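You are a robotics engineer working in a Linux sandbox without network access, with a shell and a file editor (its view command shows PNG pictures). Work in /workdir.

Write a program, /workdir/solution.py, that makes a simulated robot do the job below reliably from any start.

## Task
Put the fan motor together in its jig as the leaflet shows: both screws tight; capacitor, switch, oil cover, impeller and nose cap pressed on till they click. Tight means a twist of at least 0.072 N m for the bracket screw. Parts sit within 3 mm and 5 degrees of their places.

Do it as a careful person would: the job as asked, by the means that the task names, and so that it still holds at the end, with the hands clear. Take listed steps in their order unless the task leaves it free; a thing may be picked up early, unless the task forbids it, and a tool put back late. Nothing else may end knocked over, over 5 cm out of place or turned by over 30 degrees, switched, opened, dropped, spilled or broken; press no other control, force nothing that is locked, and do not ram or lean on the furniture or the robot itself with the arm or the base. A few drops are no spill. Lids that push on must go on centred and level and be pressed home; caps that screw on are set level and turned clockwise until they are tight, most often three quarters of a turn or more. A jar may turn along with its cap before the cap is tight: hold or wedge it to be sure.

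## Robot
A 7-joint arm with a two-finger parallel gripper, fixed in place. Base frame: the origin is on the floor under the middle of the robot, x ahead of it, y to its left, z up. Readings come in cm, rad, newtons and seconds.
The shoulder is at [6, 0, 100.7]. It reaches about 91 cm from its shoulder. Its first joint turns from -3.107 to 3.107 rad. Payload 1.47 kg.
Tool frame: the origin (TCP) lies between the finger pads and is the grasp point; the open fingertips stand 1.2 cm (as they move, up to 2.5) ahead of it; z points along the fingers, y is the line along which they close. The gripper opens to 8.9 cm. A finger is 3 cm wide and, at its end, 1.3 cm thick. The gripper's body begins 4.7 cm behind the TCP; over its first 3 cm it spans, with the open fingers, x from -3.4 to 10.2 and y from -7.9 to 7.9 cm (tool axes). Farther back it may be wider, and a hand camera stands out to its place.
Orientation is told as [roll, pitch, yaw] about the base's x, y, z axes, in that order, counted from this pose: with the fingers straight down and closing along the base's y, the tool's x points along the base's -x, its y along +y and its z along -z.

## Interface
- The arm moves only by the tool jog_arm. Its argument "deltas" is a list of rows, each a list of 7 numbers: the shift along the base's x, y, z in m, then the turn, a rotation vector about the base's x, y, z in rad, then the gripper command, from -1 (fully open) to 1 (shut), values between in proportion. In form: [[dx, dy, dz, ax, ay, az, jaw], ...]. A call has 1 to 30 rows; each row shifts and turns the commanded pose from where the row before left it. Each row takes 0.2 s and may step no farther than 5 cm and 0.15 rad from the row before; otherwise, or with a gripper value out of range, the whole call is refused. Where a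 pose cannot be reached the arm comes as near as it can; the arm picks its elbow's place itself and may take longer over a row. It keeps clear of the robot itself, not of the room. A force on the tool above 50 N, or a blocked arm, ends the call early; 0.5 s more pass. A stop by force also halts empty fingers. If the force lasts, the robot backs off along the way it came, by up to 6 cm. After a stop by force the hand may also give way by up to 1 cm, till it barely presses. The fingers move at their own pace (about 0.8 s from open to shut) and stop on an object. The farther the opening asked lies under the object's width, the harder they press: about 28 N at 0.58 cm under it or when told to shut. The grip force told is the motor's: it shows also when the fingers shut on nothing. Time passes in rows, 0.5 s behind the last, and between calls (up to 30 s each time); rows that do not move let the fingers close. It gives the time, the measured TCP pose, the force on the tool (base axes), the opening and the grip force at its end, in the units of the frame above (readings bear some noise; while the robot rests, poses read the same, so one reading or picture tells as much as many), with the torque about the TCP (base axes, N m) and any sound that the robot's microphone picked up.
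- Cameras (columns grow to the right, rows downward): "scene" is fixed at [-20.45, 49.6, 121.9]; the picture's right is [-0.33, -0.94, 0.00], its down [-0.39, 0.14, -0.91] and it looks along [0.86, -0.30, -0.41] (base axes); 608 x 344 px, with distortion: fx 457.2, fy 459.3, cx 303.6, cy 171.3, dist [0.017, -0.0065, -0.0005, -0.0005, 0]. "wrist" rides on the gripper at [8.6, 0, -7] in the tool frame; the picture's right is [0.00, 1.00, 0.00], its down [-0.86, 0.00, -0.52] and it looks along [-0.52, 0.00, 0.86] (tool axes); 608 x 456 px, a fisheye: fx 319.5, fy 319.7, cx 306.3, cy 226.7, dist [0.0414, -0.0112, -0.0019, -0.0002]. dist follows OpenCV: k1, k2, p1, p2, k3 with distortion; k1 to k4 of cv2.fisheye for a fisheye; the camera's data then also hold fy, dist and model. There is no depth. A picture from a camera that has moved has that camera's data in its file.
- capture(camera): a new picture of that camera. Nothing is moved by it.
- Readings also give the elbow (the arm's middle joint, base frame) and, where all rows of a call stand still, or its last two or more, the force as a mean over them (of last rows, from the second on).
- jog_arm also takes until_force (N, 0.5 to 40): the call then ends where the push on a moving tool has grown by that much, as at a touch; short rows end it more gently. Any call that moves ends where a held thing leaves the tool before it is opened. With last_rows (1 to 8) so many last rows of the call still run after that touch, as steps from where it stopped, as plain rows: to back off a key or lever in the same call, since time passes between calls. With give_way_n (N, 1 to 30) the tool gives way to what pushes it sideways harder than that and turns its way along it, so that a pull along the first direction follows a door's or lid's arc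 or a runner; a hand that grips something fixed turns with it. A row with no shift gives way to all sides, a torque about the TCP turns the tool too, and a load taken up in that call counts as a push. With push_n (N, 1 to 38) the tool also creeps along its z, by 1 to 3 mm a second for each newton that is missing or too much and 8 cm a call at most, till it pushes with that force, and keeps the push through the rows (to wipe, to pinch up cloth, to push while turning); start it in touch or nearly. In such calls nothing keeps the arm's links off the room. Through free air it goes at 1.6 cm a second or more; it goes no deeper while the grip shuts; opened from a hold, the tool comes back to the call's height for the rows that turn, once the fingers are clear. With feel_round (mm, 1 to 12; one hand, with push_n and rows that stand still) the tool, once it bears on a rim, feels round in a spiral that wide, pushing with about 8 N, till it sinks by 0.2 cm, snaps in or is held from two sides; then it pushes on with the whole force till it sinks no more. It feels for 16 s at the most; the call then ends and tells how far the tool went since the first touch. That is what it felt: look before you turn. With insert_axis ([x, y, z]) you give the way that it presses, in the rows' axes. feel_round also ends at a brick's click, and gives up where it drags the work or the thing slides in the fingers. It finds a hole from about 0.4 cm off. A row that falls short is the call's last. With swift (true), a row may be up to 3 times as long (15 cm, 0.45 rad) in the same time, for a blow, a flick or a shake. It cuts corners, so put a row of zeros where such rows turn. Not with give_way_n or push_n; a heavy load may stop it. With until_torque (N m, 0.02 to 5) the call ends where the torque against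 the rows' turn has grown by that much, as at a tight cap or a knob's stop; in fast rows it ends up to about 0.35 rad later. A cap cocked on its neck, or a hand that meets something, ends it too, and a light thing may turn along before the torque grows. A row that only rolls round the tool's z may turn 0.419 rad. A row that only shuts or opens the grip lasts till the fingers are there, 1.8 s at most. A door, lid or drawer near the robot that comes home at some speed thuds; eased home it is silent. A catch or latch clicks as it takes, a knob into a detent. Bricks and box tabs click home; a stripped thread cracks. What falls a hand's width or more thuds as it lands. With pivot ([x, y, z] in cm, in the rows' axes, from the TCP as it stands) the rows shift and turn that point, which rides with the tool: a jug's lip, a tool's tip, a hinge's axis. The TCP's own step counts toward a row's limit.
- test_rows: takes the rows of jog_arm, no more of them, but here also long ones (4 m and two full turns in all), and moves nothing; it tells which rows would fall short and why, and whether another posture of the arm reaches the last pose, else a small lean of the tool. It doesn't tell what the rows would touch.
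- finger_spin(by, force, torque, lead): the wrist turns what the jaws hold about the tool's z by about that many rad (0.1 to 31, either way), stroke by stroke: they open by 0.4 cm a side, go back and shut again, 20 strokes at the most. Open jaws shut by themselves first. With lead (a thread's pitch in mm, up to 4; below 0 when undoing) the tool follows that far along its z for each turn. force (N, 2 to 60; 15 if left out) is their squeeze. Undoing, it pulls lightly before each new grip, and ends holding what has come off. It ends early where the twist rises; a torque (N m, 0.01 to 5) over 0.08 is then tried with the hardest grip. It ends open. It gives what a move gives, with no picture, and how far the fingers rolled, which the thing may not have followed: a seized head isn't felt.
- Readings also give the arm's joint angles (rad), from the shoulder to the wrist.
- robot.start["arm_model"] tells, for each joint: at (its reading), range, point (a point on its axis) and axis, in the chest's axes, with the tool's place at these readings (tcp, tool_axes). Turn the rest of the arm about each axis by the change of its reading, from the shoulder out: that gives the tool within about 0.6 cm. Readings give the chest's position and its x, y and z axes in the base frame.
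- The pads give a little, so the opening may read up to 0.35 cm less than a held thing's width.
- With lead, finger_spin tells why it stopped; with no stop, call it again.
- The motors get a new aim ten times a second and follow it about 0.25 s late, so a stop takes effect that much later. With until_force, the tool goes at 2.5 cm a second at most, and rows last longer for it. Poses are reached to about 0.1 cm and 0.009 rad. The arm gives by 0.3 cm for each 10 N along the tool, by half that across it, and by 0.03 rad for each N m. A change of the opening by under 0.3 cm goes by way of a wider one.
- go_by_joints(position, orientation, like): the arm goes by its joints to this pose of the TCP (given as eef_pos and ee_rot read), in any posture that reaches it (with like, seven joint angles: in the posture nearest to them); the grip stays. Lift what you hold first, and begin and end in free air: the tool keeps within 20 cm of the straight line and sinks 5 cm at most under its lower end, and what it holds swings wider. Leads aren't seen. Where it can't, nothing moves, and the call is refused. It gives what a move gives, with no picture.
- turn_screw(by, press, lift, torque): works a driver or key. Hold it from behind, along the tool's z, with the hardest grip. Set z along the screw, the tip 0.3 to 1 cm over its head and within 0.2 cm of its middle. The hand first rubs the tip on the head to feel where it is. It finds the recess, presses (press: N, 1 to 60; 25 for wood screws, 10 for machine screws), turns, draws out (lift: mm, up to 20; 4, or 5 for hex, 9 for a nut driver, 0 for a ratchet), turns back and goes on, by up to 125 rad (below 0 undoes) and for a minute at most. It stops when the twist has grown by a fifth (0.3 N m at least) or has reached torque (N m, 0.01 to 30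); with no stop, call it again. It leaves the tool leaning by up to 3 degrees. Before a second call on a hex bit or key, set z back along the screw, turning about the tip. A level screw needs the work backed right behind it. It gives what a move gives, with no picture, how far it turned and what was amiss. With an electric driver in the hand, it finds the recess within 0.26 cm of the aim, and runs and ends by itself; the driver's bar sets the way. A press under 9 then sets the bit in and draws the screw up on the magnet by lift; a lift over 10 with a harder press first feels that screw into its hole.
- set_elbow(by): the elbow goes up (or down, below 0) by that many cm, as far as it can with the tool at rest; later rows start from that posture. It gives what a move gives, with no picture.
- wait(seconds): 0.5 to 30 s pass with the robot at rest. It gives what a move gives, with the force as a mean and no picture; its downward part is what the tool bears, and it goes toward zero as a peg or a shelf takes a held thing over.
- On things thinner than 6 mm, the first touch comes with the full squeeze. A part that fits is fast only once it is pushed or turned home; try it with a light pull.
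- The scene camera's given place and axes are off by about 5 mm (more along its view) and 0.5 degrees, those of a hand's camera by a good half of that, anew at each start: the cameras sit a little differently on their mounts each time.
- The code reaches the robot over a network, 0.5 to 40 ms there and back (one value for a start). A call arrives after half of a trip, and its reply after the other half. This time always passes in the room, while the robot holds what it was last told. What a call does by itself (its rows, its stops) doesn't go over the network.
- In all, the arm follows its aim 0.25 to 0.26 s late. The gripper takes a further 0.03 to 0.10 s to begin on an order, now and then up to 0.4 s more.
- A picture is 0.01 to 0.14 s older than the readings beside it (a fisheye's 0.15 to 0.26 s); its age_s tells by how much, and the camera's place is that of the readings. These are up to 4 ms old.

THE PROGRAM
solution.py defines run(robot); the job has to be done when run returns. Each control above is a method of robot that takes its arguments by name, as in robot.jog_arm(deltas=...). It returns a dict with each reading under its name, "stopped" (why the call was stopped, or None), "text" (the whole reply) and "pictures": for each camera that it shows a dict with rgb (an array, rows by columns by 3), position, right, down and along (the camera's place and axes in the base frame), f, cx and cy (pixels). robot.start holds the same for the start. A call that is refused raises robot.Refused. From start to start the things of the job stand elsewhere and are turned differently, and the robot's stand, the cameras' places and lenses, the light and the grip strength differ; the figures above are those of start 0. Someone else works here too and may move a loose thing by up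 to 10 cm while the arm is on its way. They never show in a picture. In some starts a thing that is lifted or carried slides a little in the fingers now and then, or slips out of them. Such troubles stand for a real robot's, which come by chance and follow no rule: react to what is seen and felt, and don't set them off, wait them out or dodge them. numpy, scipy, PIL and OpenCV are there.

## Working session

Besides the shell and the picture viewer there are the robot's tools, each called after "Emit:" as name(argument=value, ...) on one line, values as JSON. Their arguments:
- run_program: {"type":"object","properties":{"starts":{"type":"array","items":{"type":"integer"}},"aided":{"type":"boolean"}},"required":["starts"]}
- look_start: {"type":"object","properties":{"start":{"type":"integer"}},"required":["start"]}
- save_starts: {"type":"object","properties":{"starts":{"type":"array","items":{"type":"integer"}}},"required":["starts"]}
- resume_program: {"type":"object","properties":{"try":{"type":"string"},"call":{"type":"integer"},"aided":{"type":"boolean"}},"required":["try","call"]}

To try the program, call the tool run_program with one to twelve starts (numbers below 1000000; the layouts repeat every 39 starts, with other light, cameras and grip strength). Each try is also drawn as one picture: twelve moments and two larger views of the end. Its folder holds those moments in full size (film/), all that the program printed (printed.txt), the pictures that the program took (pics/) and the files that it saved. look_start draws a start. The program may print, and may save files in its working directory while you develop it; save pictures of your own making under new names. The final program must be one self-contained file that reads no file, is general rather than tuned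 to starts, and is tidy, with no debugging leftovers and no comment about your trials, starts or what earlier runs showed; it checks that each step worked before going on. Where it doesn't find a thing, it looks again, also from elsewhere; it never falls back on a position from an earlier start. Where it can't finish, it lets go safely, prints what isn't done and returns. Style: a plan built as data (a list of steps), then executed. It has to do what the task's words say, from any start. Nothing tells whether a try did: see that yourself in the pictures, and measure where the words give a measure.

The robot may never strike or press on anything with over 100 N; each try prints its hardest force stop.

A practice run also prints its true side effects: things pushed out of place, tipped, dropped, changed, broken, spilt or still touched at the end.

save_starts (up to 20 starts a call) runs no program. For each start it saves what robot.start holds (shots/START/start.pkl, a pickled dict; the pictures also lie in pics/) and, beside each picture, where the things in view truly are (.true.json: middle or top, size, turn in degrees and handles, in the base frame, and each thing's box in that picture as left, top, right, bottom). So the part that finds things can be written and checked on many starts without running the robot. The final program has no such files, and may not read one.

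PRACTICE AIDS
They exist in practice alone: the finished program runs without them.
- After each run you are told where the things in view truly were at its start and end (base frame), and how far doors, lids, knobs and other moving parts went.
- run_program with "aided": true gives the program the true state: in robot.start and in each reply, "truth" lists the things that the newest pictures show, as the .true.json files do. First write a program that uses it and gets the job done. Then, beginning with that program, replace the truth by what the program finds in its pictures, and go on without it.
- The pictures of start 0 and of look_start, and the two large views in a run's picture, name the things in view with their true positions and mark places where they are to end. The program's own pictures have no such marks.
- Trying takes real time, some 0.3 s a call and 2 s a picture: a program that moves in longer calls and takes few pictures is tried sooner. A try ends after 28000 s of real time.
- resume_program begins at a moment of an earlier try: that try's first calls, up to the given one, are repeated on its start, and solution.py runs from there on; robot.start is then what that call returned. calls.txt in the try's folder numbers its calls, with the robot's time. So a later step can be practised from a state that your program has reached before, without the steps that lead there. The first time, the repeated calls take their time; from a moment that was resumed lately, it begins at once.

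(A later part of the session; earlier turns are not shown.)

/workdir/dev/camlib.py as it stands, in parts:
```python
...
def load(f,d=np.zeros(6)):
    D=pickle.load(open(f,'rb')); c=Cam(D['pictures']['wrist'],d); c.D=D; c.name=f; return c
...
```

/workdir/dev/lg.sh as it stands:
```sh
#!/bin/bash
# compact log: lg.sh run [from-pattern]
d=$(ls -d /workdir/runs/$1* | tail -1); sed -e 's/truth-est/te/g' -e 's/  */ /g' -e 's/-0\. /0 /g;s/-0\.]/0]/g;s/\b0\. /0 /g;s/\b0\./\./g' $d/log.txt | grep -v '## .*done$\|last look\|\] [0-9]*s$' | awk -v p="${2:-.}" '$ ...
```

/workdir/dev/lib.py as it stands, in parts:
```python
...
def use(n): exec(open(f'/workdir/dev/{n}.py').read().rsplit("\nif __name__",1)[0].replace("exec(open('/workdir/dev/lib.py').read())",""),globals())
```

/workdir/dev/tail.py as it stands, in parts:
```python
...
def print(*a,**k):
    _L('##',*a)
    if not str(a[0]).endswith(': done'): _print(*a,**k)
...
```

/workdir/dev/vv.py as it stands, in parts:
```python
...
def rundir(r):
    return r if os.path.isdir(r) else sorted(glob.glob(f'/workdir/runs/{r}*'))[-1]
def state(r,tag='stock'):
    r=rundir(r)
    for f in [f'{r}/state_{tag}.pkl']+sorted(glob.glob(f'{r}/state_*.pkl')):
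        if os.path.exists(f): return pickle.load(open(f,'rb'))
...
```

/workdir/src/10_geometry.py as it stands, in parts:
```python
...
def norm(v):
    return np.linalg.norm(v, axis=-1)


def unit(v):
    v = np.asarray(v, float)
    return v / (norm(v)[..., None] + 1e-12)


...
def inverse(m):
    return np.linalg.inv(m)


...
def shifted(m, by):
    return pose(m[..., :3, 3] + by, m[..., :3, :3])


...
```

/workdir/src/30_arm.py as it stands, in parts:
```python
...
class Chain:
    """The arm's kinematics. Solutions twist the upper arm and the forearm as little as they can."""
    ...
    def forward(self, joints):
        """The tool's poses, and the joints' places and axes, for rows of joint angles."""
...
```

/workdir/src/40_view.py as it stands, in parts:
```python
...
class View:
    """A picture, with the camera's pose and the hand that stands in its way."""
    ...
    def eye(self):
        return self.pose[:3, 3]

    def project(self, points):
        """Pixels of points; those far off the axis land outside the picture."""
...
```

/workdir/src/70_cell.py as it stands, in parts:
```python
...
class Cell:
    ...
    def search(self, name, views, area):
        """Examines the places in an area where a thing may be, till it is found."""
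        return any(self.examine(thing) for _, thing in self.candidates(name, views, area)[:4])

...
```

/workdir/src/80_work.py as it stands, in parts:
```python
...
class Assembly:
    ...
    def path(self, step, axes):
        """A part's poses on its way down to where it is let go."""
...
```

```bash
cd /workdir && cat > tmp/jit.py <<'EOF'
exec(open('/workdir/dev/lib.py').read())
out=pickle.load(open('runs/036_start3/jit.pkl','rb'))
V=[View(o['p'],o['tool']) for o in out]; mount=pickle.load(open('tmp/cal3.pkl','rb'))[0]
L=np.mean([inverse(o['tool'])@v.told for o,v in zip(out,V)],0)
g=lambda v:cv2.cvtColor(v.rgb,cv2.COLOR_RGB2GRAY)
pts=cv2.goodFeaturesToTrack(g(V[0])[:250,100:500],80,.02,8)+np.float32([100,0])
# back-project on plane z=74.8
from scipy.optimize import least_squares
for v in V: v.pose=v.told@mount
W=np.array([np.r_[least_squares(lambda p:V[0].project(np.r_[p,74.9])-q[0],[48,28]).x,74.9] for q in pts])
print('aim-a0 | reading-aim | camtold-aim | image-aim (relative to first)')
R=[]
for o,v in zip(out,V):
    p1,st,_=cv2.calcOpticalFlowPyrLK(g(V[0]),g(v),pts,None); base=o['aim']@L@mount
    def res(d):
        v.pose=shifted(base,d); return (v.project(W)-p1[:,0]).ravel()
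    d=least_squares(res,np.zeros(3),loss='soft_l1',f_scale=.3).x
    a=o['aim'][:3,3]; r=np.r_[o['tool'][:3,3]-a,(v.told@inverse(L))[:3,3]-a,d]; R.append(r); print((a-out[0]['aim'][:3,3]).round(2),r[:3].round(2),r[3:6].round(2),r[6:].round(2))
R=np.array(R)[:25]; print(R.std(0),'img-read',(R[:,6:]-R[:,:3]).std(0),'img-cam',(R[:,6:]-R[:,3:6]).std(0))
EOF
python tmp/jit.py
```

```text
aim-a0 | reading-aim | camtold-aim | image-aim (relative to first)
[0. 0. 0.] [ 0.04 -0.04  0.02] [ 0.03 -0.07  0.01] [ 0.06 -0.08  0.01]
[0.03 0.   0.  ] [ 0.01 -0.04  0.01] [ 0.   -0.07  0.01] [ 0.02 -0.08  0.02]
[0.06 0.   0.  ] [-0.02 -0.04  0.01] [-0.03 -0.07  0.01] [-0.   -0.08  0.  ]
[0.09 0.   0.  ] [-0.05 -0.04  0.01] [-0.06 -0.07  0.01] [-0.03 -0.08  0.01]
[0.12 0.   0.  ] [0.06 0.   0.01] [0.05 0.02 0.01] [ 0.06 -0.01  0.02]
[0.15 0.   0.  ] [0.03 0.   0.  ] [0.02 0.02 0.01] [ 0.04 -0.01  0.  ]
[0.18 0.   0.  ] [-0.  0.  0.] [-0.01  0.02 -0.  ] [ 0.   -0.02  0.02]
[0.21 0.   0.  ] [ 0.03 -0.01 -0.03] [ 0.05 -0.04  0.02] [ 0.08 -0.05  0.01]
[0.24 0.   0.  ] [-0.   -0.01 -0.03] [ 0.02 -0.04  0.01] [ 0.04 -0.05  0.01]
[0.24 0.03 0.  ] [ 0.01 -0.04 -0.03] [ 0.02 -0.07  0.01] [ 0.05 -0.08 -0.  ]
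[0.24 0.06 0.  ] [-0.05  0.03  0.  ] [-0.05  0.06 -0.01] [-0.03  0.03  0.  ]
[0.24 0.09 0.  ] [-0.05 -0.    0.  ] [-0.05  0.03 -0.01] [-0.02 -0.01  0.  ]
[0.24 0.12 0.  ] [-0.05 -0.03  0.  ] [-0.05 -0.   -0.01] [-0.03 -0.03  0.  ]
[0.24 0.15 0.  ] [-0.05 -0.06  0.  ] [-0.05 -0.03 -0.01] [-0.03 -0.07  0.01]
[0.24 0.18 0.  ] [-0.03  0.01  0.  ] [-0.03  0.01 -0.01] [0.01 0.01 0.  ]
[0.24 0.21 0.  ] [-0.03 -0.02  0.  ] [-0.03 -0.02 -0.01] [ 0.   -0.02  0.01]
[0.24 0.24 0.  ] [-0.03 -0.05  0.  ] [-0.03 -0.05 -0.01] [-0.   -0.06  0.01]
[ 0.24  0.24 -0.03] [-0.03 -0.05  0.03] [-0.03 -0.05  0.02] [ 0.01 -0.05  0.04]
[ 0.24  0.24 -0.06] [ 0.01  0.04 -0.04] [ 0.01  0.05 -0.04] [ 0.04  0.04 -0.04]
[ 0.24  0.24 -0.09] [-0.02  0.04  0.03] [-0.02  0.02  0.03] [0.02 0.01 0.03]
[ 0.24  0.24 -0.12] [-0.02  0.04  0.06] [-0.02  0.02  0.06] [-0.    0.    0.07]
[ 0.24  0.24 -0.15] [-0.01  0.01  0.  ] [-0.03  0.02 -0.02] [ 0.    0.   -0.01]
[ 0.24  0.24 -0.18] [-0.01  0.01  0.03] [-0.03  0.02  0.01] [0.   0.01 0.02]
[ 0.24  0.24 -0.21] [-0.01  0.01  0.05] [-0.03  0.02  0.04] [0.   0.01 0.05]
[ 0.24  0.24 -0.24] [-0.01  0.01 -0.02] [-0.01  0.03 -0.03] [ 0.01  0.   -0.03]
[-0.26  0.24 -0.24] [ 0.04  0.03 -0.03] [ 0.04  0.06 -0.02] [ 0.04  0.03 -0.03]
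[-0.76  0.24 -0.24] [ 0.06  0.05 -0.07] [ 0.06  0.05 -0.07] [ 0.04  0.04 -0.05]
[-1.26  0.24 -0.24] [ 0.03 -0.01 -0.02] [ 0.04  0.01 -0.03] [ 0.01 -0.01 -0.02]
[-1.26  0.94 -0.24] [-0.07  0.02 -0.04] [-0.05  0.04 -0.05] [-0.09  0.04 -0.04]
[-1.26  1.64 -0.24] [-0.06 -0.05 -0.03] [-0.05 -0.05 -0.04] [-0.08 -0.03 -0.03]
[-1.26  2.34 -0.24] [-0.09 -0.05 -0.02] [-0.07 -0.06 -0.02] [-0.08 -0.01  0.02]
[0.03  0.03  0.024 0.03  0.04  0.021 0.029 0.037 0.021] img-read [0.013 0.016 0.013] img-cam [0.007 0.011 0.01 ]
```

```bash
cd /workdir && python - <<'EOF'
exec(open('/workdir/dev/lib.py').read()); use('vv')
for r in ('035_start5','035_start7','035_start18','035_start3'):
    S=state(r); A=[];b=[];X=[]
    for n in range(2,140):
        if not os.path.exists(rundir(r)+'/v%03d.pkl'%n): break
        D=pickle.load(open(rundir(r)+'/v%03d.pkl'%n,'rb')); p=D['picture']; T=D['tool']; Rc=np.transpose([p[k] for k in('right','down','along')])
        A.append(np.c_[Rc,np.eye(3)]); b.append(p['position']-T[:3,3]); X.append(np.r_[T[:3,3],D['opening'],T[:3,0],T[:3,2]])
    A=np.array(A); b=np.array(b); X=np.array(X); x=np.linalg.lstsq(A.reshape(-1,6),b.ravel(),rcond=None)[0]; res=b-A@x
    x0=np.linalg.lstsq(A[...,:3].reshape(-1,3),b.ravel(),rcond=None)[0]
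    print(r,len(b),x,'resid',res.std(0),'without bias',(b-A[...,:3]@x0).std(0))
    if r.endswith('5'): print(np.corrcoef(res.T,X.T)[:3,3:].round(2))
EOF
```

```text
035_start5 138 [  0.004  -3.764 -10.449  -0.035  -0.072   0.14 ] resid [0.015 0.016 0.015] without bias [0.032 0.035 0.025]
[[ 0.01  0.03 -0.24 -0.14 -0.03  0.05  0.   -0.04 -0.04  0.  ]
 [-0.01  0.04  0.06 -0.01  0.04 -0.03  0.13  0.02  0.04  0.08]
 [ 0.08 -0.12  0.02  0.05  0.21 -0.13  0.12 -0.15  0.13 -0.  ]]
035_start7 32 [  0.     -3.765 -10.437  -0.064   0.048   0.135] resid [0.018 0.016 0.014] without bias [0.044 0.042 0.018]
035_start18 31 [  0.014  -3.78  -10.418  -0.029   0.036   0.121] resid [0.013 0.018 0.015] without bias [0.033 0.03  0.018]
035_start3 25 [ -0.004  -3.768 -10.425  -0.048   0.022   0.119] resid [0.011 0.012 0.015] without bias [0.028 0.027 0.019]
```

```bash
cd /workdir
python - <<'EOF'
exec(open('/workdir/dev/lib.py').read()); use('vv')
import re
array=np.array
for r in ('035_start5','035_start7','035_start18'):
    S=state(r); ch=Chain(S['start']); seen=set()
    for l in open(rundir(r)+'/log.txt'):
        if 'REFUSED' in l:
            m=re.search(r'moved \[(.*?)\] \[(.*?)\] (\{.*\})',l); q0=np.array(m[1].split(),float); k=eval(m[3]); key=(m[1],m[3])
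            if key in seen: continue
            seen.add(key); J=np.linspace(q0,k['like'],30); T,P,_=ch.forward(J); p=T[:,:3,3]; d=p-p[0]; u=unit(p[-1]-p[0])
            print(r[-2:],q0,k['like'],'sink %.1f dev %.1f'%(p[[0,-1],2].min()-p[:,2].min(),norm(d-np.outer(d@u,u)).max()),'wrist r %.0f'%norm(P[:,5,:2]-ch.shoulder[:2]).min(),(p[-1]-k['position']).round(1),p[:,2].round(0)[::5])
EOF
```

```text
t5 [ 1.06  0.05  0.05  2.5  -1.05  0.76 -0.92] [ 0.19  0.    0.    2.85 -0.77 -0.69  0.25] sink 2.5 dev 3.4 wrist r 23 [-0.1 -0.  -0.1] [83. 81. 81. 82. 84. 87.]
t5 [ 0.82  0.03 -0.17  2.68 -0.88  0.03 -0.36] [ 0.19  0.    0.    2.85 -0.77 -0.69  0.25] sink 0.0 dev 0.9 wrist r 23 [-0.1 -0.  -0.1] [81. 82. 83. 85. 87. 89.]
t7 [ 1.33 -0.02 -0.07  2.67  0.36  0.1   2.7 ] [0.85 0.22 0.   2.06 0.03 1.25 0.06] sink 0.7 dev 2.0 wrist r 28 [ 0.1 -0.1  0.2] [83. 83. 83. 83. 84. 85.]
18 [ 0.32  0.26 -0.09  2.22  0.96  0.55  1.38] [ 0.43  0.04  0.02  2.78 -0.63 -0.3   0.32] sink 1.5 dev 3.9 wrist r 25 [ 0.1 -0.2 -0.1] [83. 82. 82. 82. 83. 83.]
18 [ 0.44  0.15 -0.09  2.5   0.21  0.13  0.82] [ 0.43  0.04  0.02  2.78 -0.63 -0.3   0.32] sink 0.0 dev 1.0 wrist r 25 [ 0.1 -0.2 -0.1] [82. 82. 82. 83. 83. 83.]
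18 [ 0.19 -0.03  0.27  2.33 -2.55 -0.33  2.31] [ 1.25  0.98 -0.06  1.12 -0.49  1.86 -0.57] sink 0.0 dev 26.7 wrist r 35 [0.2 0.  0.4] [90. 94. 97. 96. 91. 86.]
18 [ 0.19 -0.03  0.27  2.33 -2.55 -0.33  2.31] [ 0.72  0.48  0.1   1.73 -1.52  0.77  0.87] sink 0.0 dev 2.3 wrist r 35 [ 0.2 -0.5 -0.2] [90. 92. 94. 96. 97. 96.]
18 [ 0.19 -0.03  0.27  2.33 -2.55 -0.33  2.31] [ 0.46  0.23  0.19  2.03 -2.04  0.22  1.59] sink 0.0 dev 0.6 wrist r 35 [-0.3  0.3 -0.3] [90. 91. 92. 93. 94. 95.]
```

```bash
cd /workdir && ls && wc -l src/*.py dev/*
```

```text
dev
pics
runs
shots
solution.py
src
start0
tmp
tools_caps.py
tools_sheet.py
    247 src/10_geometry.py
    119 src/20_kit.py
    182 src/30_arm.py
     58 src/35_relief.py
    133 src/40_view.py
    137 src/50_fit.py
    161 src/55_find.py
    231 src/60_grips.py
    233 src/70_cell.py
    419 src/80_work.py
     32 src/90_plan.py
      0 dev/__pycache__
     86 dev/base.py
      2 dev/build.sh
     14 dev/cal.py
     37 dev/camlib.py
     47 dev/col.py
     30 dev/det.py
     40 dev/exp.py
     28 dev/fit1.py
     56 dev/fit2.py
     11 dev/fit3.py
     21 dev/fit4.py
     98 dev/fitlib.py
     15 dev/hold.py
      3 dev/lg.sh
     23 dev/lib.py
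      4 dev/par.sh
     16 dev/plan.py
     22 dev/show.py
     28 dev/survey.py
     97 dev/tail.py
     32 dev/vv.py
     18 dev/x1.py
     11 dev/x2.py
   2691 totalwc: dev/__pycache__: Is a directory
```

```bash
cd /workdir && cat src/0*.py src/10_geometry.py src/20_kit.py 2>/dev/null
```

```text
"""Puts the fan motor together in its jig.

Lengths are in cm, angles in rad, and poses are 4 x 4 matrices in the robot's base frame.
"""

from contextlib import suppress
from dataclasses import dataclass
from functools import cache, cached_property
from itertools import product
from operator import itemgetter

import cv2
import numpy as np
from scipy.spatial import cKDTree
from scipy.spatial.transform import Rotation

EX, EY, EZ = np.eye(3)
DEG = np.pi / 180
first = itemgetter(0)


class Trouble(Exception):
    """Something did not go as it should."""


class NoWay(Trouble):
    """The robot refused a move."""


# ---------------------------------------------------------------- geometry

def norm(v):
    return np.linalg.norm(v, axis=-1)


def unit(v):
    v = np.asarray(v, float)
    return v / (norm(v)[..., None] + 1e-12)


def cross(a, b):
    a, b = np.asarray(a), np.asarray(b)
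    return a[..., [1, 2, 0]] * b[..., [2, 0, 1]] - a[..., [2, 0, 1]] * b[..., [1, 2, 0]]


def turn(vector):
    vector = np.asarray(vector, float)
    return Rotation.from_rotvec(vector.reshape(-1, 3)).as_matrix().reshape(vector.shape + (3,))


def turn_between(a, b):
    """The rotation vector that takes the axes of pose a to those of pose b."""
    return Rotation.from_matrix(b[..., :3, :3] @ a[..., :3, :3].swapaxes(-1, -2)).as_rotvec()


def shortest_turn(a, b):
    """The rotation matrix that takes direction a to direction b."""
    a, b = unit(a), unit(b)
    axis = cross(a, b)
    return turn(np.arctan2(norm(axis), a @ b) * (unit(axis) if norm(axis) > 1e-6 else EX))


def wrap(angle, period=2 * np.pi):
    return (angle + period / 2) % period - period / 2


def pose(place=(0, 0, 0), axes=np.eye(3), yaw=0.0):
    """A pose, or a stack of poses: the axes turned about the vertical and set at a place."""
    place, axes = np.asarray(place, float), turn(np.multiply.outer(yaw, EZ)) @ axes
    m = np.zeros(np.broadcast_shapes(place.shape[:-1], axes.shape[:-2]) + (4, 4))
    m[..., :3, :3], m[..., :3, 3], m[..., 3, 3] = axes, place, 1
    return m


def inverse(m):
    return np.linalg.inv(m)


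def apply(m, points):
    points = np.asarray(points)
    if points.ndim == 1:
        return m[..., :3, :3] @ points + m[..., :3, 3]
    return points @ m[..., :3, :3].swapaxes(-1, -2) + m[..., None, :3, 3]


def shifted(m, by):
    return pose(m[..., :3, 3] + by, m[..., :3, :3])


def nudged(m, step, about):
    """The pose m after a shift by step[:3] and a turn by step[3:] about a point."""
    r = turn(step[3:])
    return pose(about + r @ (m[:3, 3] - about) + step[:3], r @ m[:3, :3])


def between(a, b, shares):
    """Poses on the straight way from pose a to pose b."""
    return pose(a[:3, 3] + np.outer(shares, b[:3, 3] - a[:3, 3]), turn(np.outer(shares, turn_between(a, b))) @ a[:3, :3])


def heading(m):
    return np.arctan2(m[..., 1, 0], m[..., 0, 0])


def ring(angles):
    return np.stack([np.cos(angles), np.sin(angles), np.zeros_like(angles)], -1)


def fractions(length, spacing):
    count = max(1, round(length / spacing))
    return (np.arange(count) + 0.5) / count


def span(a, b, spacing):
    return np.linspace(a, b, int(np.ceil(abs(b - a) / spacing)) + 1)


def lattice(*axes):
    return np.stack(np.meshgrid(*axes, indexing="ij"), -1).reshape(-1, len(axes))


def mirrored(boxes, axis=0):
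    """The boxes and their mirror images."""
    boxes = np.array(boxes, float).reshape(-1, 3, 2)
    other = boxes.copy()
    other[:, axis] = -boxes[:, axis, ::-1]
    return np.concatenate([boxes, other]).reshape(-1, 6).tolist()


class Shape:
    """A solid of boxes (x0, x1, y0, y1, z0, z1), rods along z (x, y, radius, z0, z1), balls (z, radius)
    and thin sheets (their outlines). Bores are rods that only add edges, lumps are rods without edges."""

    def __init__(self, boxes=(), rods=(), bores=(), lumps=(), balls=(), sheets=()):
        self.boxes = np.array(boxes, float).reshape(-1, 3, 2)
        self.rods, self.crisp = np.array([*rods, *lumps], float).reshape(-1, 5), rods
        self.bores, self.balls, self.sheets = bores, balls, sheets

    def distance(self, points):
        """The signed distance of points from the solid, sheets apart."""
        p = points[..., None, :]
        x, y, radius, z0, z1 = self.rods.T
        beyond = [np.maximum(self.boxes[:, :, 0] - p, p - self.boxes[:, :, 1]),
                  np.stack([np.hypot(p[..., 0] - x, p[..., 1] - y) - radius,
                            np.maximum(z0 - p[..., 2], p[..., 2] - z1)], -1)]
        found = [norm(d.clip(0)) + d.max(-1).clip(None, 0) for d in beyond]
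        return np.concatenate(found + [norm(p - z * EZ) - r for z, r in self.balls], -1).min(-1)

    def hides(self, points, eye):
        """Which of the points does the solid hide from the eye?"""
        p = points[:, None, :]
        d = np.where(np.abs(eye - p) < 1e-9, 1e-9, eye - p)
        a, b = (self.boxes[:, :, 0] - p) / d, (self.boxes[:, :, 1] - p) / d
        hidden = (np.minimum(a, b).max(-1).clip(0) < np.maximum(a, b).min(-1).clip(None, 1)).any(1)
        off, flat = p[..., :2] - self.rods[:, :2], d[..., :2]
        aa, ab = (flat ** 2).sum(-1), (off * flat).sum(-1)
        root = np.sqrt((ab ** 2 - aa * ((off ** 2).sum(-1) - self.rods[:, 2] ** 2)).clip(0))
        a, b = (self.rods[:, 3] - p[..., 2]) / d[..., 2], (self.rods[:, 4] - p[..., 2]) / d[..., 2]
        hidden |= (np.maximum((-ab - root) / aa, np.minimum(a, b)).clip(0)
                   < np.minimum((-ab + root) / aa, np.maximum(a, b)).clip(None, 1)).any(1)
        p, d = p[:, 0], d[:, 0]
        for z, radius in self.balls:
            nearest = (((z * EZ - p) * d).sum(1) / (d * d).sum(1)).clip(0, 1)
            hidden |= norm(p + nearest[:, None] * d - z * EZ) < radius
        for outline in self.sheets:
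            middle = outline.mean(0)
            normal = np.linalg.svd(outline - middle)[2][2]
            meet = p + (((middle - p) @ normal) / (d @ normal))[:, None] * d
            sides = cross(np.roll(outline, -1, 0) - outline, meet[:, None] - outline) @ normal
            hidden |= ((sides > 0).all(1) | (sides < 0).all(1)) & (((meet - p) * unit(d)).sum(1) > 0.4)
        return hidden

    @cache
    def creases(self, spacing):
        found = []
        for box, axis, sj, sk in product(self.boxes, range(3), (0, 1), (0, 1)):
            j, k = (axis + 1) % 3, (axis + 2) % 3
            length = box[axis, 1] - box[axis, 0]
            along = box[axis, 0] + length * fractions(length, spacing)
            p, out = np.empty((len(along), 3)), np.zeros(3)
            p[:, axis], p[:, j], p[:, k] = along, box[j, sj], box[k, sk]
            out[j], out[k] = 2 * sj - 1, 2 * sk - 1
            found.append((p, np.eye(3)[axis], out))
        for rounds, sign in ((self.crisp, 1), (self.bores, -0.2)):
            for x, y, radius, z0, z1 in rounds:
                out = ring(2 * np.pi * fractions(max(2 * np.pi * radius, 8 * spacing), spacing))
                found += [(out * radius + (x, y, z), cross(EZ, out), out * sign + EZ * up)
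                          for z, up in ((z0, -1), (z1, 1))]
        for outline in self.sheets:
            found += [(a + fractions(norm(b - a), spacing)[:, None] * (b - a), unit(b - a), 0 * EZ)
                      for a, b in zip(outline[:-1], outline[1:])]
        return self._joined(found)

    @staticmethod
    def _joined(found):
        return [np.concatenate([np.broadcast_to(f[i], f[0].shape) for f in found]) for i in range(3)]

    def edges(self, eye, spacing):
        """Points on the edges and outlines that the eye sees, and the edges' directions there."""
        found = [self.creases(spacing)]
        for x, y, radius, z0, z1 in self.crisp:
            towards = np.arctan2(eye[1] - y, eye[0] - x)
            half = np.arccos(min(1, radius / (np.hypot(eye[0] - x, eye[1] - y) + 1e-9)))
            heights = z0 + (z1 - z0) * fractions(z1 - z0, spacing)
            found += [(out * radius + (x, y, 0) + heights[:, None] * EZ, EZ, out)
                      for out in ring(towards + np.array([-half, half]))]
        for z, radius in self.balls:
            ray = eye - z * EZ
            sine = min(1, radius / norm(ray))
            round_it = ring(2 * np.pi * fractions(2 * np.pi * radius, spacing)) @ shortest_turn(EZ, ray).T
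            out = round_it * np.sqrt(1 - sine ** 2) + unit(ray) * sine
            found.append((out * radius + z * EZ, cross(unit(ray), round_it), out))
        points, tangents, out = self._joined(found)
        seen = ~self.hides(points + 0.02 * out, eye)
        return points[seen], tangents[seen], out[seen]

    @cache
    def skin(self, spacing):
        """Points spread over the surface, corners and rims included."""
        def circle(radius, x, y, z):
            count = max(2 * np.pi * radius, 6 * spacing) if radius > 0 else 0
            return ring(2 * np.pi * fractions(count, spacing)) * radius + (x, y, z)

        found = []
        for box in self.boxes:
            p = lattice(*[span(*side, spacing) for side in box])
            found.append(p[((p == box[:, 0]) | (p == box[:, 1])).any(1)])
        for x, y, radius, z0, z1 in self.rods:
            found += [circle(radius, x, y, z) for z in span(z0, z1, spacing)]
            found += [circle(r, x, y, z) for r in span(0, radius, spacing)[:-1] for z in (z0, z1)]
        for z, radius in self.balls:
            found += [circle(radius * np.sin(a), 0, 0, z + radius * np.cos(a))
                      for a in span(0, np.pi, spacing / radius)]
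        for outline in self.sheets:
            rim = np.concatenate([np.linspace(a, b, int(norm(b - a) / spacing) + 2)[:-1]
                                  for a, b in zip(outline, np.roll(outline, -1, 0))])
            found += [rim + t * (outline.mean(0) - rim) for t in span(0, 0.97, spacing / 3)]
        points = np.concatenate(found)
        return points[self.distance(points) > -0.02]

    @cached_property
    def pieces(self):
        """Clouds of points whose convex hulls make up the shape."""
        circle = ring(np.arange(12) * 30 * DEG)
        return ([lattice(*box) for box in self.boxes] + list(self.sheets)
                + [np.r_[circle * r + (x, y, z0), circle * r + (x, y, z1)] for x, y, r, z0, z1 in self.rods]
                + [Shape(balls=[ball]).skin(0.5) for ball in self.balls])


# ---------------------------------------------------------------- the kit

TABLE = 74.0
BENCH_FRONT, BENCH_RIGHT = -11.4, 30.0

# Each colour is a stretch in (log red/green, log blue/green), counted from the bench top's, and its spread.
PALETTE = {
    "bench": ((-0.02, -0.02), (0.01, 0.0), 0.03),
    "grey": ((0.11, 0.07), (0.2, 0.12), 0.035),
    "wood": ((0.3, -0.12), (0.47, -0.33), 0.055),
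    "copper": ((0.35, 0.02), (0.8, -0.35), 0.07),
    "brass": ((0.22, -0.4), (0.5, -1.5), 0.11),
    "red": ((0.65, 0.05), (2.2, 0.1), 0.08),
    "blue": ((-0.05, 0.35), (-0.6, 1.0), 0.1),
    "teal": ((-0.22, 0.09), (-1.4, 0.09), 0.04),
    "green": ((-0.15, -0.25), (-0.5, -0.7), 0.09),
}


@dataclass(eq=False)
class Kind:
    """What a kind of thing looks like and how it can lie."""
    shape: Shape
    colours: tuple = ()
    downs: tuple = ((0, 0, -1),)    # its own directions that can point down when it rests, the commonest first
    folds: int = 1                  # how many ways round its z are alike; 0 for a round thing
    reversible: bool = False        # the same upside down
    marks: tuple = ()               # spots of another colour
    tinted: Shape = None            # the pieces that have the colours, if not all have them

    @cached_property
    def middle(self):
        return EZ * (self.tinted or self.shape).skin(0.1)[:, 2].mean()

    @cached_property
    def size(self):
        return norm(self.shape.skin(0.3) - self.middle).max()

    @cached_property
    def probes(self):
        """Points on the thing, and points just outside it."""
        shape = self.tinted or self.shape
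        chance, skin = np.random.default_rng(0), shape.skin(0.1)
        for x, y, radius, _, _ in shape.bores:
            skin = skin[np.hypot(skin[:, 0] - x, skin[:, 1] - y) > radius * (radius > 0.5)]
        around = chance.uniform(skin.min(0) - 0.7, skin.max(0) + 0.7, (6000, 3))
        away = cKDTree(skin).query(around)[0]
        around = around[(away > 0.3) & (away < 0.7) & (shape.distance(around) > 0)]
        return chance.choice(skin, 140, replace=False).astype(np.float32), around[:140].astype(np.float32)


def corner_screws(x, y, top):
    return [(sx * (x - 0.6), sy * (y - 0.6), 0.26, top - 0.05, top + 0.02) for sx in (-1, 1) for sy in (-1, 1)]


def pair(x, y, radius, z0, z1, middle=0.0):
    return [(middle - x, y, radius, z0, z1), (middle + x, y, radius, z0, z1)]


def tube(radius, bore, height):
    return Shape(rods=[(0, 0, radius, 0, height)], bores=[(0, 0, bore, 0, height)])


UPRIGHT, UPENDED, SIDEWAYS = (0, 0, -1), (0, 0, 1), (0, -1, 0)
BLADE = np.array([(1.5, 0.9, 1.1), (3.4, 2.6, 1.17), (4.38, 3.04, 1.14), (5.7, 2.5, 1.06), (6.57, 0.93, 0.76),
                  (6.57, -0.93, 0.53), (5.7, -2.5, 0.33), (4.38, -3.04, 0.2), (3.4, -2.6, 0.19), (1.5, -0.9, 0.2)])

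JIG = Kind(Shape([(-6.98, 6.98, -6.47, 6.47, 0, 1.2)] + mirrored([
    (1.38, 6, 2.36, 3.24, 1.2, 1.8), (5.14, 6, -3.25, 2.36, 1.2, 1.8), (4.02, 5.14, -3.25, -2.35, 1.2, 1.8)]),
    bores=corner_screws(6.98, 6.47, 1.2)))
HOLDER = Kind(Shape([(-7.52, 7.52, -2.27, 2.27, 0, 2.07)], pair(2.15, 0, 0.36, 2.07, 3.04, 2.64),
                    [(-4.52, 0, 0.55, 0, 2.07)] + corner_screws(7.5, 2.25, 2.07)))
STRIP = Kind(Shape([(-6.02, 6.02, -1.52, 1.52, 0, 1.17)], bores=corner_screws(6, 1.5, 1.17)
                   + pair(0.7, 0, 0.21, 0, 1.17, -2.73) + pair(0.5, 0, 0.21, 0, 1.17, 3.15)))
SCREWDRIVER = Kind(Shape(rods=[(0, 0, 1.53, 1.9, 5.4), (0, 0, 1.17, 7.5, 9.8), (0, 0, 0.29, 9.8, 19.4)],
                         lumps=[(0, 0, 1.35, 5.4, 7.5)], balls=[(1.45, 1.5)]),
                   ("green",), (SIDEWAYS,), 0, marks=(((0, 0, 4), "grey"), ((0, 0, 13), "grey"), ((0, 0, 17), "grey")),
                   tinted=Shape(rods=[(0, 0, 1.3, 0.2, 1.9), (0, 0, 1.17, 7.5, 9.7)]))
FOOT = Kind(Shape(
    [(-4.98, 4.98, -2.19, 2.19, 0, 1.21), (-1.67, 1.67, -5.37, -2.19, 0, 0.42), (-1.52, 1.52, -5.31, -3.68, 0.42, 1.28),
     (-1.18, 1.18, 2.19, 5.38, 0, 0.42), (-1.12, 1.12, 3.81, 5.38, 0.42, 1.28)],
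    pair(4, 0, 0.59, 1.97, 5.59) + pair(4, 0, 0.86, 1.21, 1.97),
    [(0, 0, 0.94, 0.4, 1.21)] + pair(4, 0, 0.23, 4, 5.59) + pair(0.71, -4.5, 0.22, 0.6, 1.28)
    + pair(0.5, 4.6, 0.22, 0.6, 1.28)),
    ("grey", "brass"), (UPRIGHT, (0, 0.63, 0.78), (0, -0.63, 0.78)), marks=(((0, 4.6, 1), "brass"), ((0, -4.5, 1), "grey")))
CAPACITOR = Kind(Shape([(-1.68, 1.68, -0.71, 0.71, 0.68, 3.17)], pair(0.7, 0, 0.08, 0, 0.68)),
                 ("grey",), (SIDEWAYS, (1, 0, 0), UPENDED), 2, marks=(((-0.7, 0, 0.2), "speck"), ((0.7, 0, 0.2), "speck")))
SWITCH = Kind(Shape([(-1, 1, -0.75, 0.75, 0.68, 2.67)], pair(0.5, 0, 0.08, 0, 0.68) + [(0, 0, 0.31, 2.67, 3.17)]),
              ("brass",), (SIDEWAYS, (1, 0, 0)), 2,
              marks=(((0, 0, 3), "grey"), ((-0.5, 0, 0.2), "speck"), ((0.5, 0, 0.2), "speck")))
PLAIN_BUSH = Kind(tube(0.87, 0.55, 1.6), ("brass",), (UPRIGHT, SIDEWAYS), 0, True)
STATOR = Kind(Shape(rods=[(0, 0, 2.79, 0.47, 3.06)] + pair(4, 0, 0.94, 0.47, 3.0), lumps=[(0, 0, 2.3, 0, 3.55)],
                    bores=pair(4, 0, 0.72, 0.47, 3.0) + [(0, 0, 1.5, 0.3, 3.25)]),
              ("grey", "copper"), (UPRIGHT, SIDEWAYS), 2, True, (((0, 2.1, 3.3), "copper"), ((0, -2.1, 3.3), "copper")))
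ROTOR = Kind(Shape(rods=[(0, 0, 0.5, 0, 1.63), (0, 0, 1.35, 1.63, 3.84), (0, 0, 0.49, 3.84, 7.32),
                         (0, 0, 0.29, 7.32, 10.6)]), ("grey",), (UPRIGHT, SIDEWAYS, (0, -1, 0.157)), 0)
SPACER = Kind(tube(0.8, 0.53, 1.02), ("red",), (UPRIGHT, SIDEWAYS), 0, True)
TOP_BRACKET = Kind(Shape([(-5, 5, -1.5, 1.5, 0.55, 1.33)], lumps=pair(4, 0, 0.9, 0, 0.55),
                         bores=[(0, 0, 0.91, 0.55, 1.33)] + pair(4, 0, 0.32, 0.55, 1.33)),
                   ("grey",), (UPRIGHT, UPENDED, SIDEWAYS), 2)
SCREW = Kind(Shape(rods=[(0, 0, 0.24, 0, 1.63), (0, 0, 0.44, 1.63, 1.99)]),
             ("speck",), (UPRIGHT, UPENDED, (0, -1, -0.123)), 0)
FLANGED_BUSH = Kind(Shape(rods=[(0, 0, 0.84, 0, 0.9), (0, 0, 1.25, 0.9, 1.71)], bores=[(0, 0, 0.54, 0, 1.71)]),
                    ("brass",), (UPRIGHT, UPENDED, SIDEWAYS, (0, -1, -0.45)), 0)
OIL_COVER = Kind(Shape(rods=[(0, 0, 1.6, 0, 1.22)], bores=[(0, 0, 0.53, 0.85, 1.22), (0, 0, 1.32, 0, 0.85)]),
                 ("blue",), (UPRIGHT, UPENDED, SIDEWAYS), 0)
IMPELLER = Kind(Shape(rods=[(0, 0, 1.6, 0, 2.18)], bores=[(0, 0, 0.37, 0, 2.18)],
                      sheets=[BLADE @ turn(EZ * a * DEG).T for a in (0, 120, 240)]), ("teal",), (UPRIGHT, UPENDED), 3)
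NOSE_CAP = Kind(Shape(rods=[(0, 0, 1.11, 0, 1.1)], balls=[(1.08, 1.06)]), ("grey",), (UPRIGHT, SIDEWAYS), 0)

FIXTURES = {"jig": (JIG, (0, 0)), "holder": (HOLDER, (17.535, 9.99)), "strip": (STRIP, (16.53, 4.29))}

# The loose things, in the order in which they are looked for: a found one explains its part of the pictures.
LOOSE = {"impeller": IMPELLER, "oil cover": OIL_COVER, "spacer": SPACER, "foot bracket": FOOT,
         "screwdriver": SCREWDRIVER, "stator": STATOR, "top bracket": TOP_BRACKET, "rotor": ROTOR,
         "flanged bush": FLANGED_BUSH, "plain bush": PLAIN_BUSH, "switch": SWITCH, "capacitor": CAPACITOR, "nose cap": NOSE_CAP,
         "first screw": SCREW, "second screw": SCREW}
```

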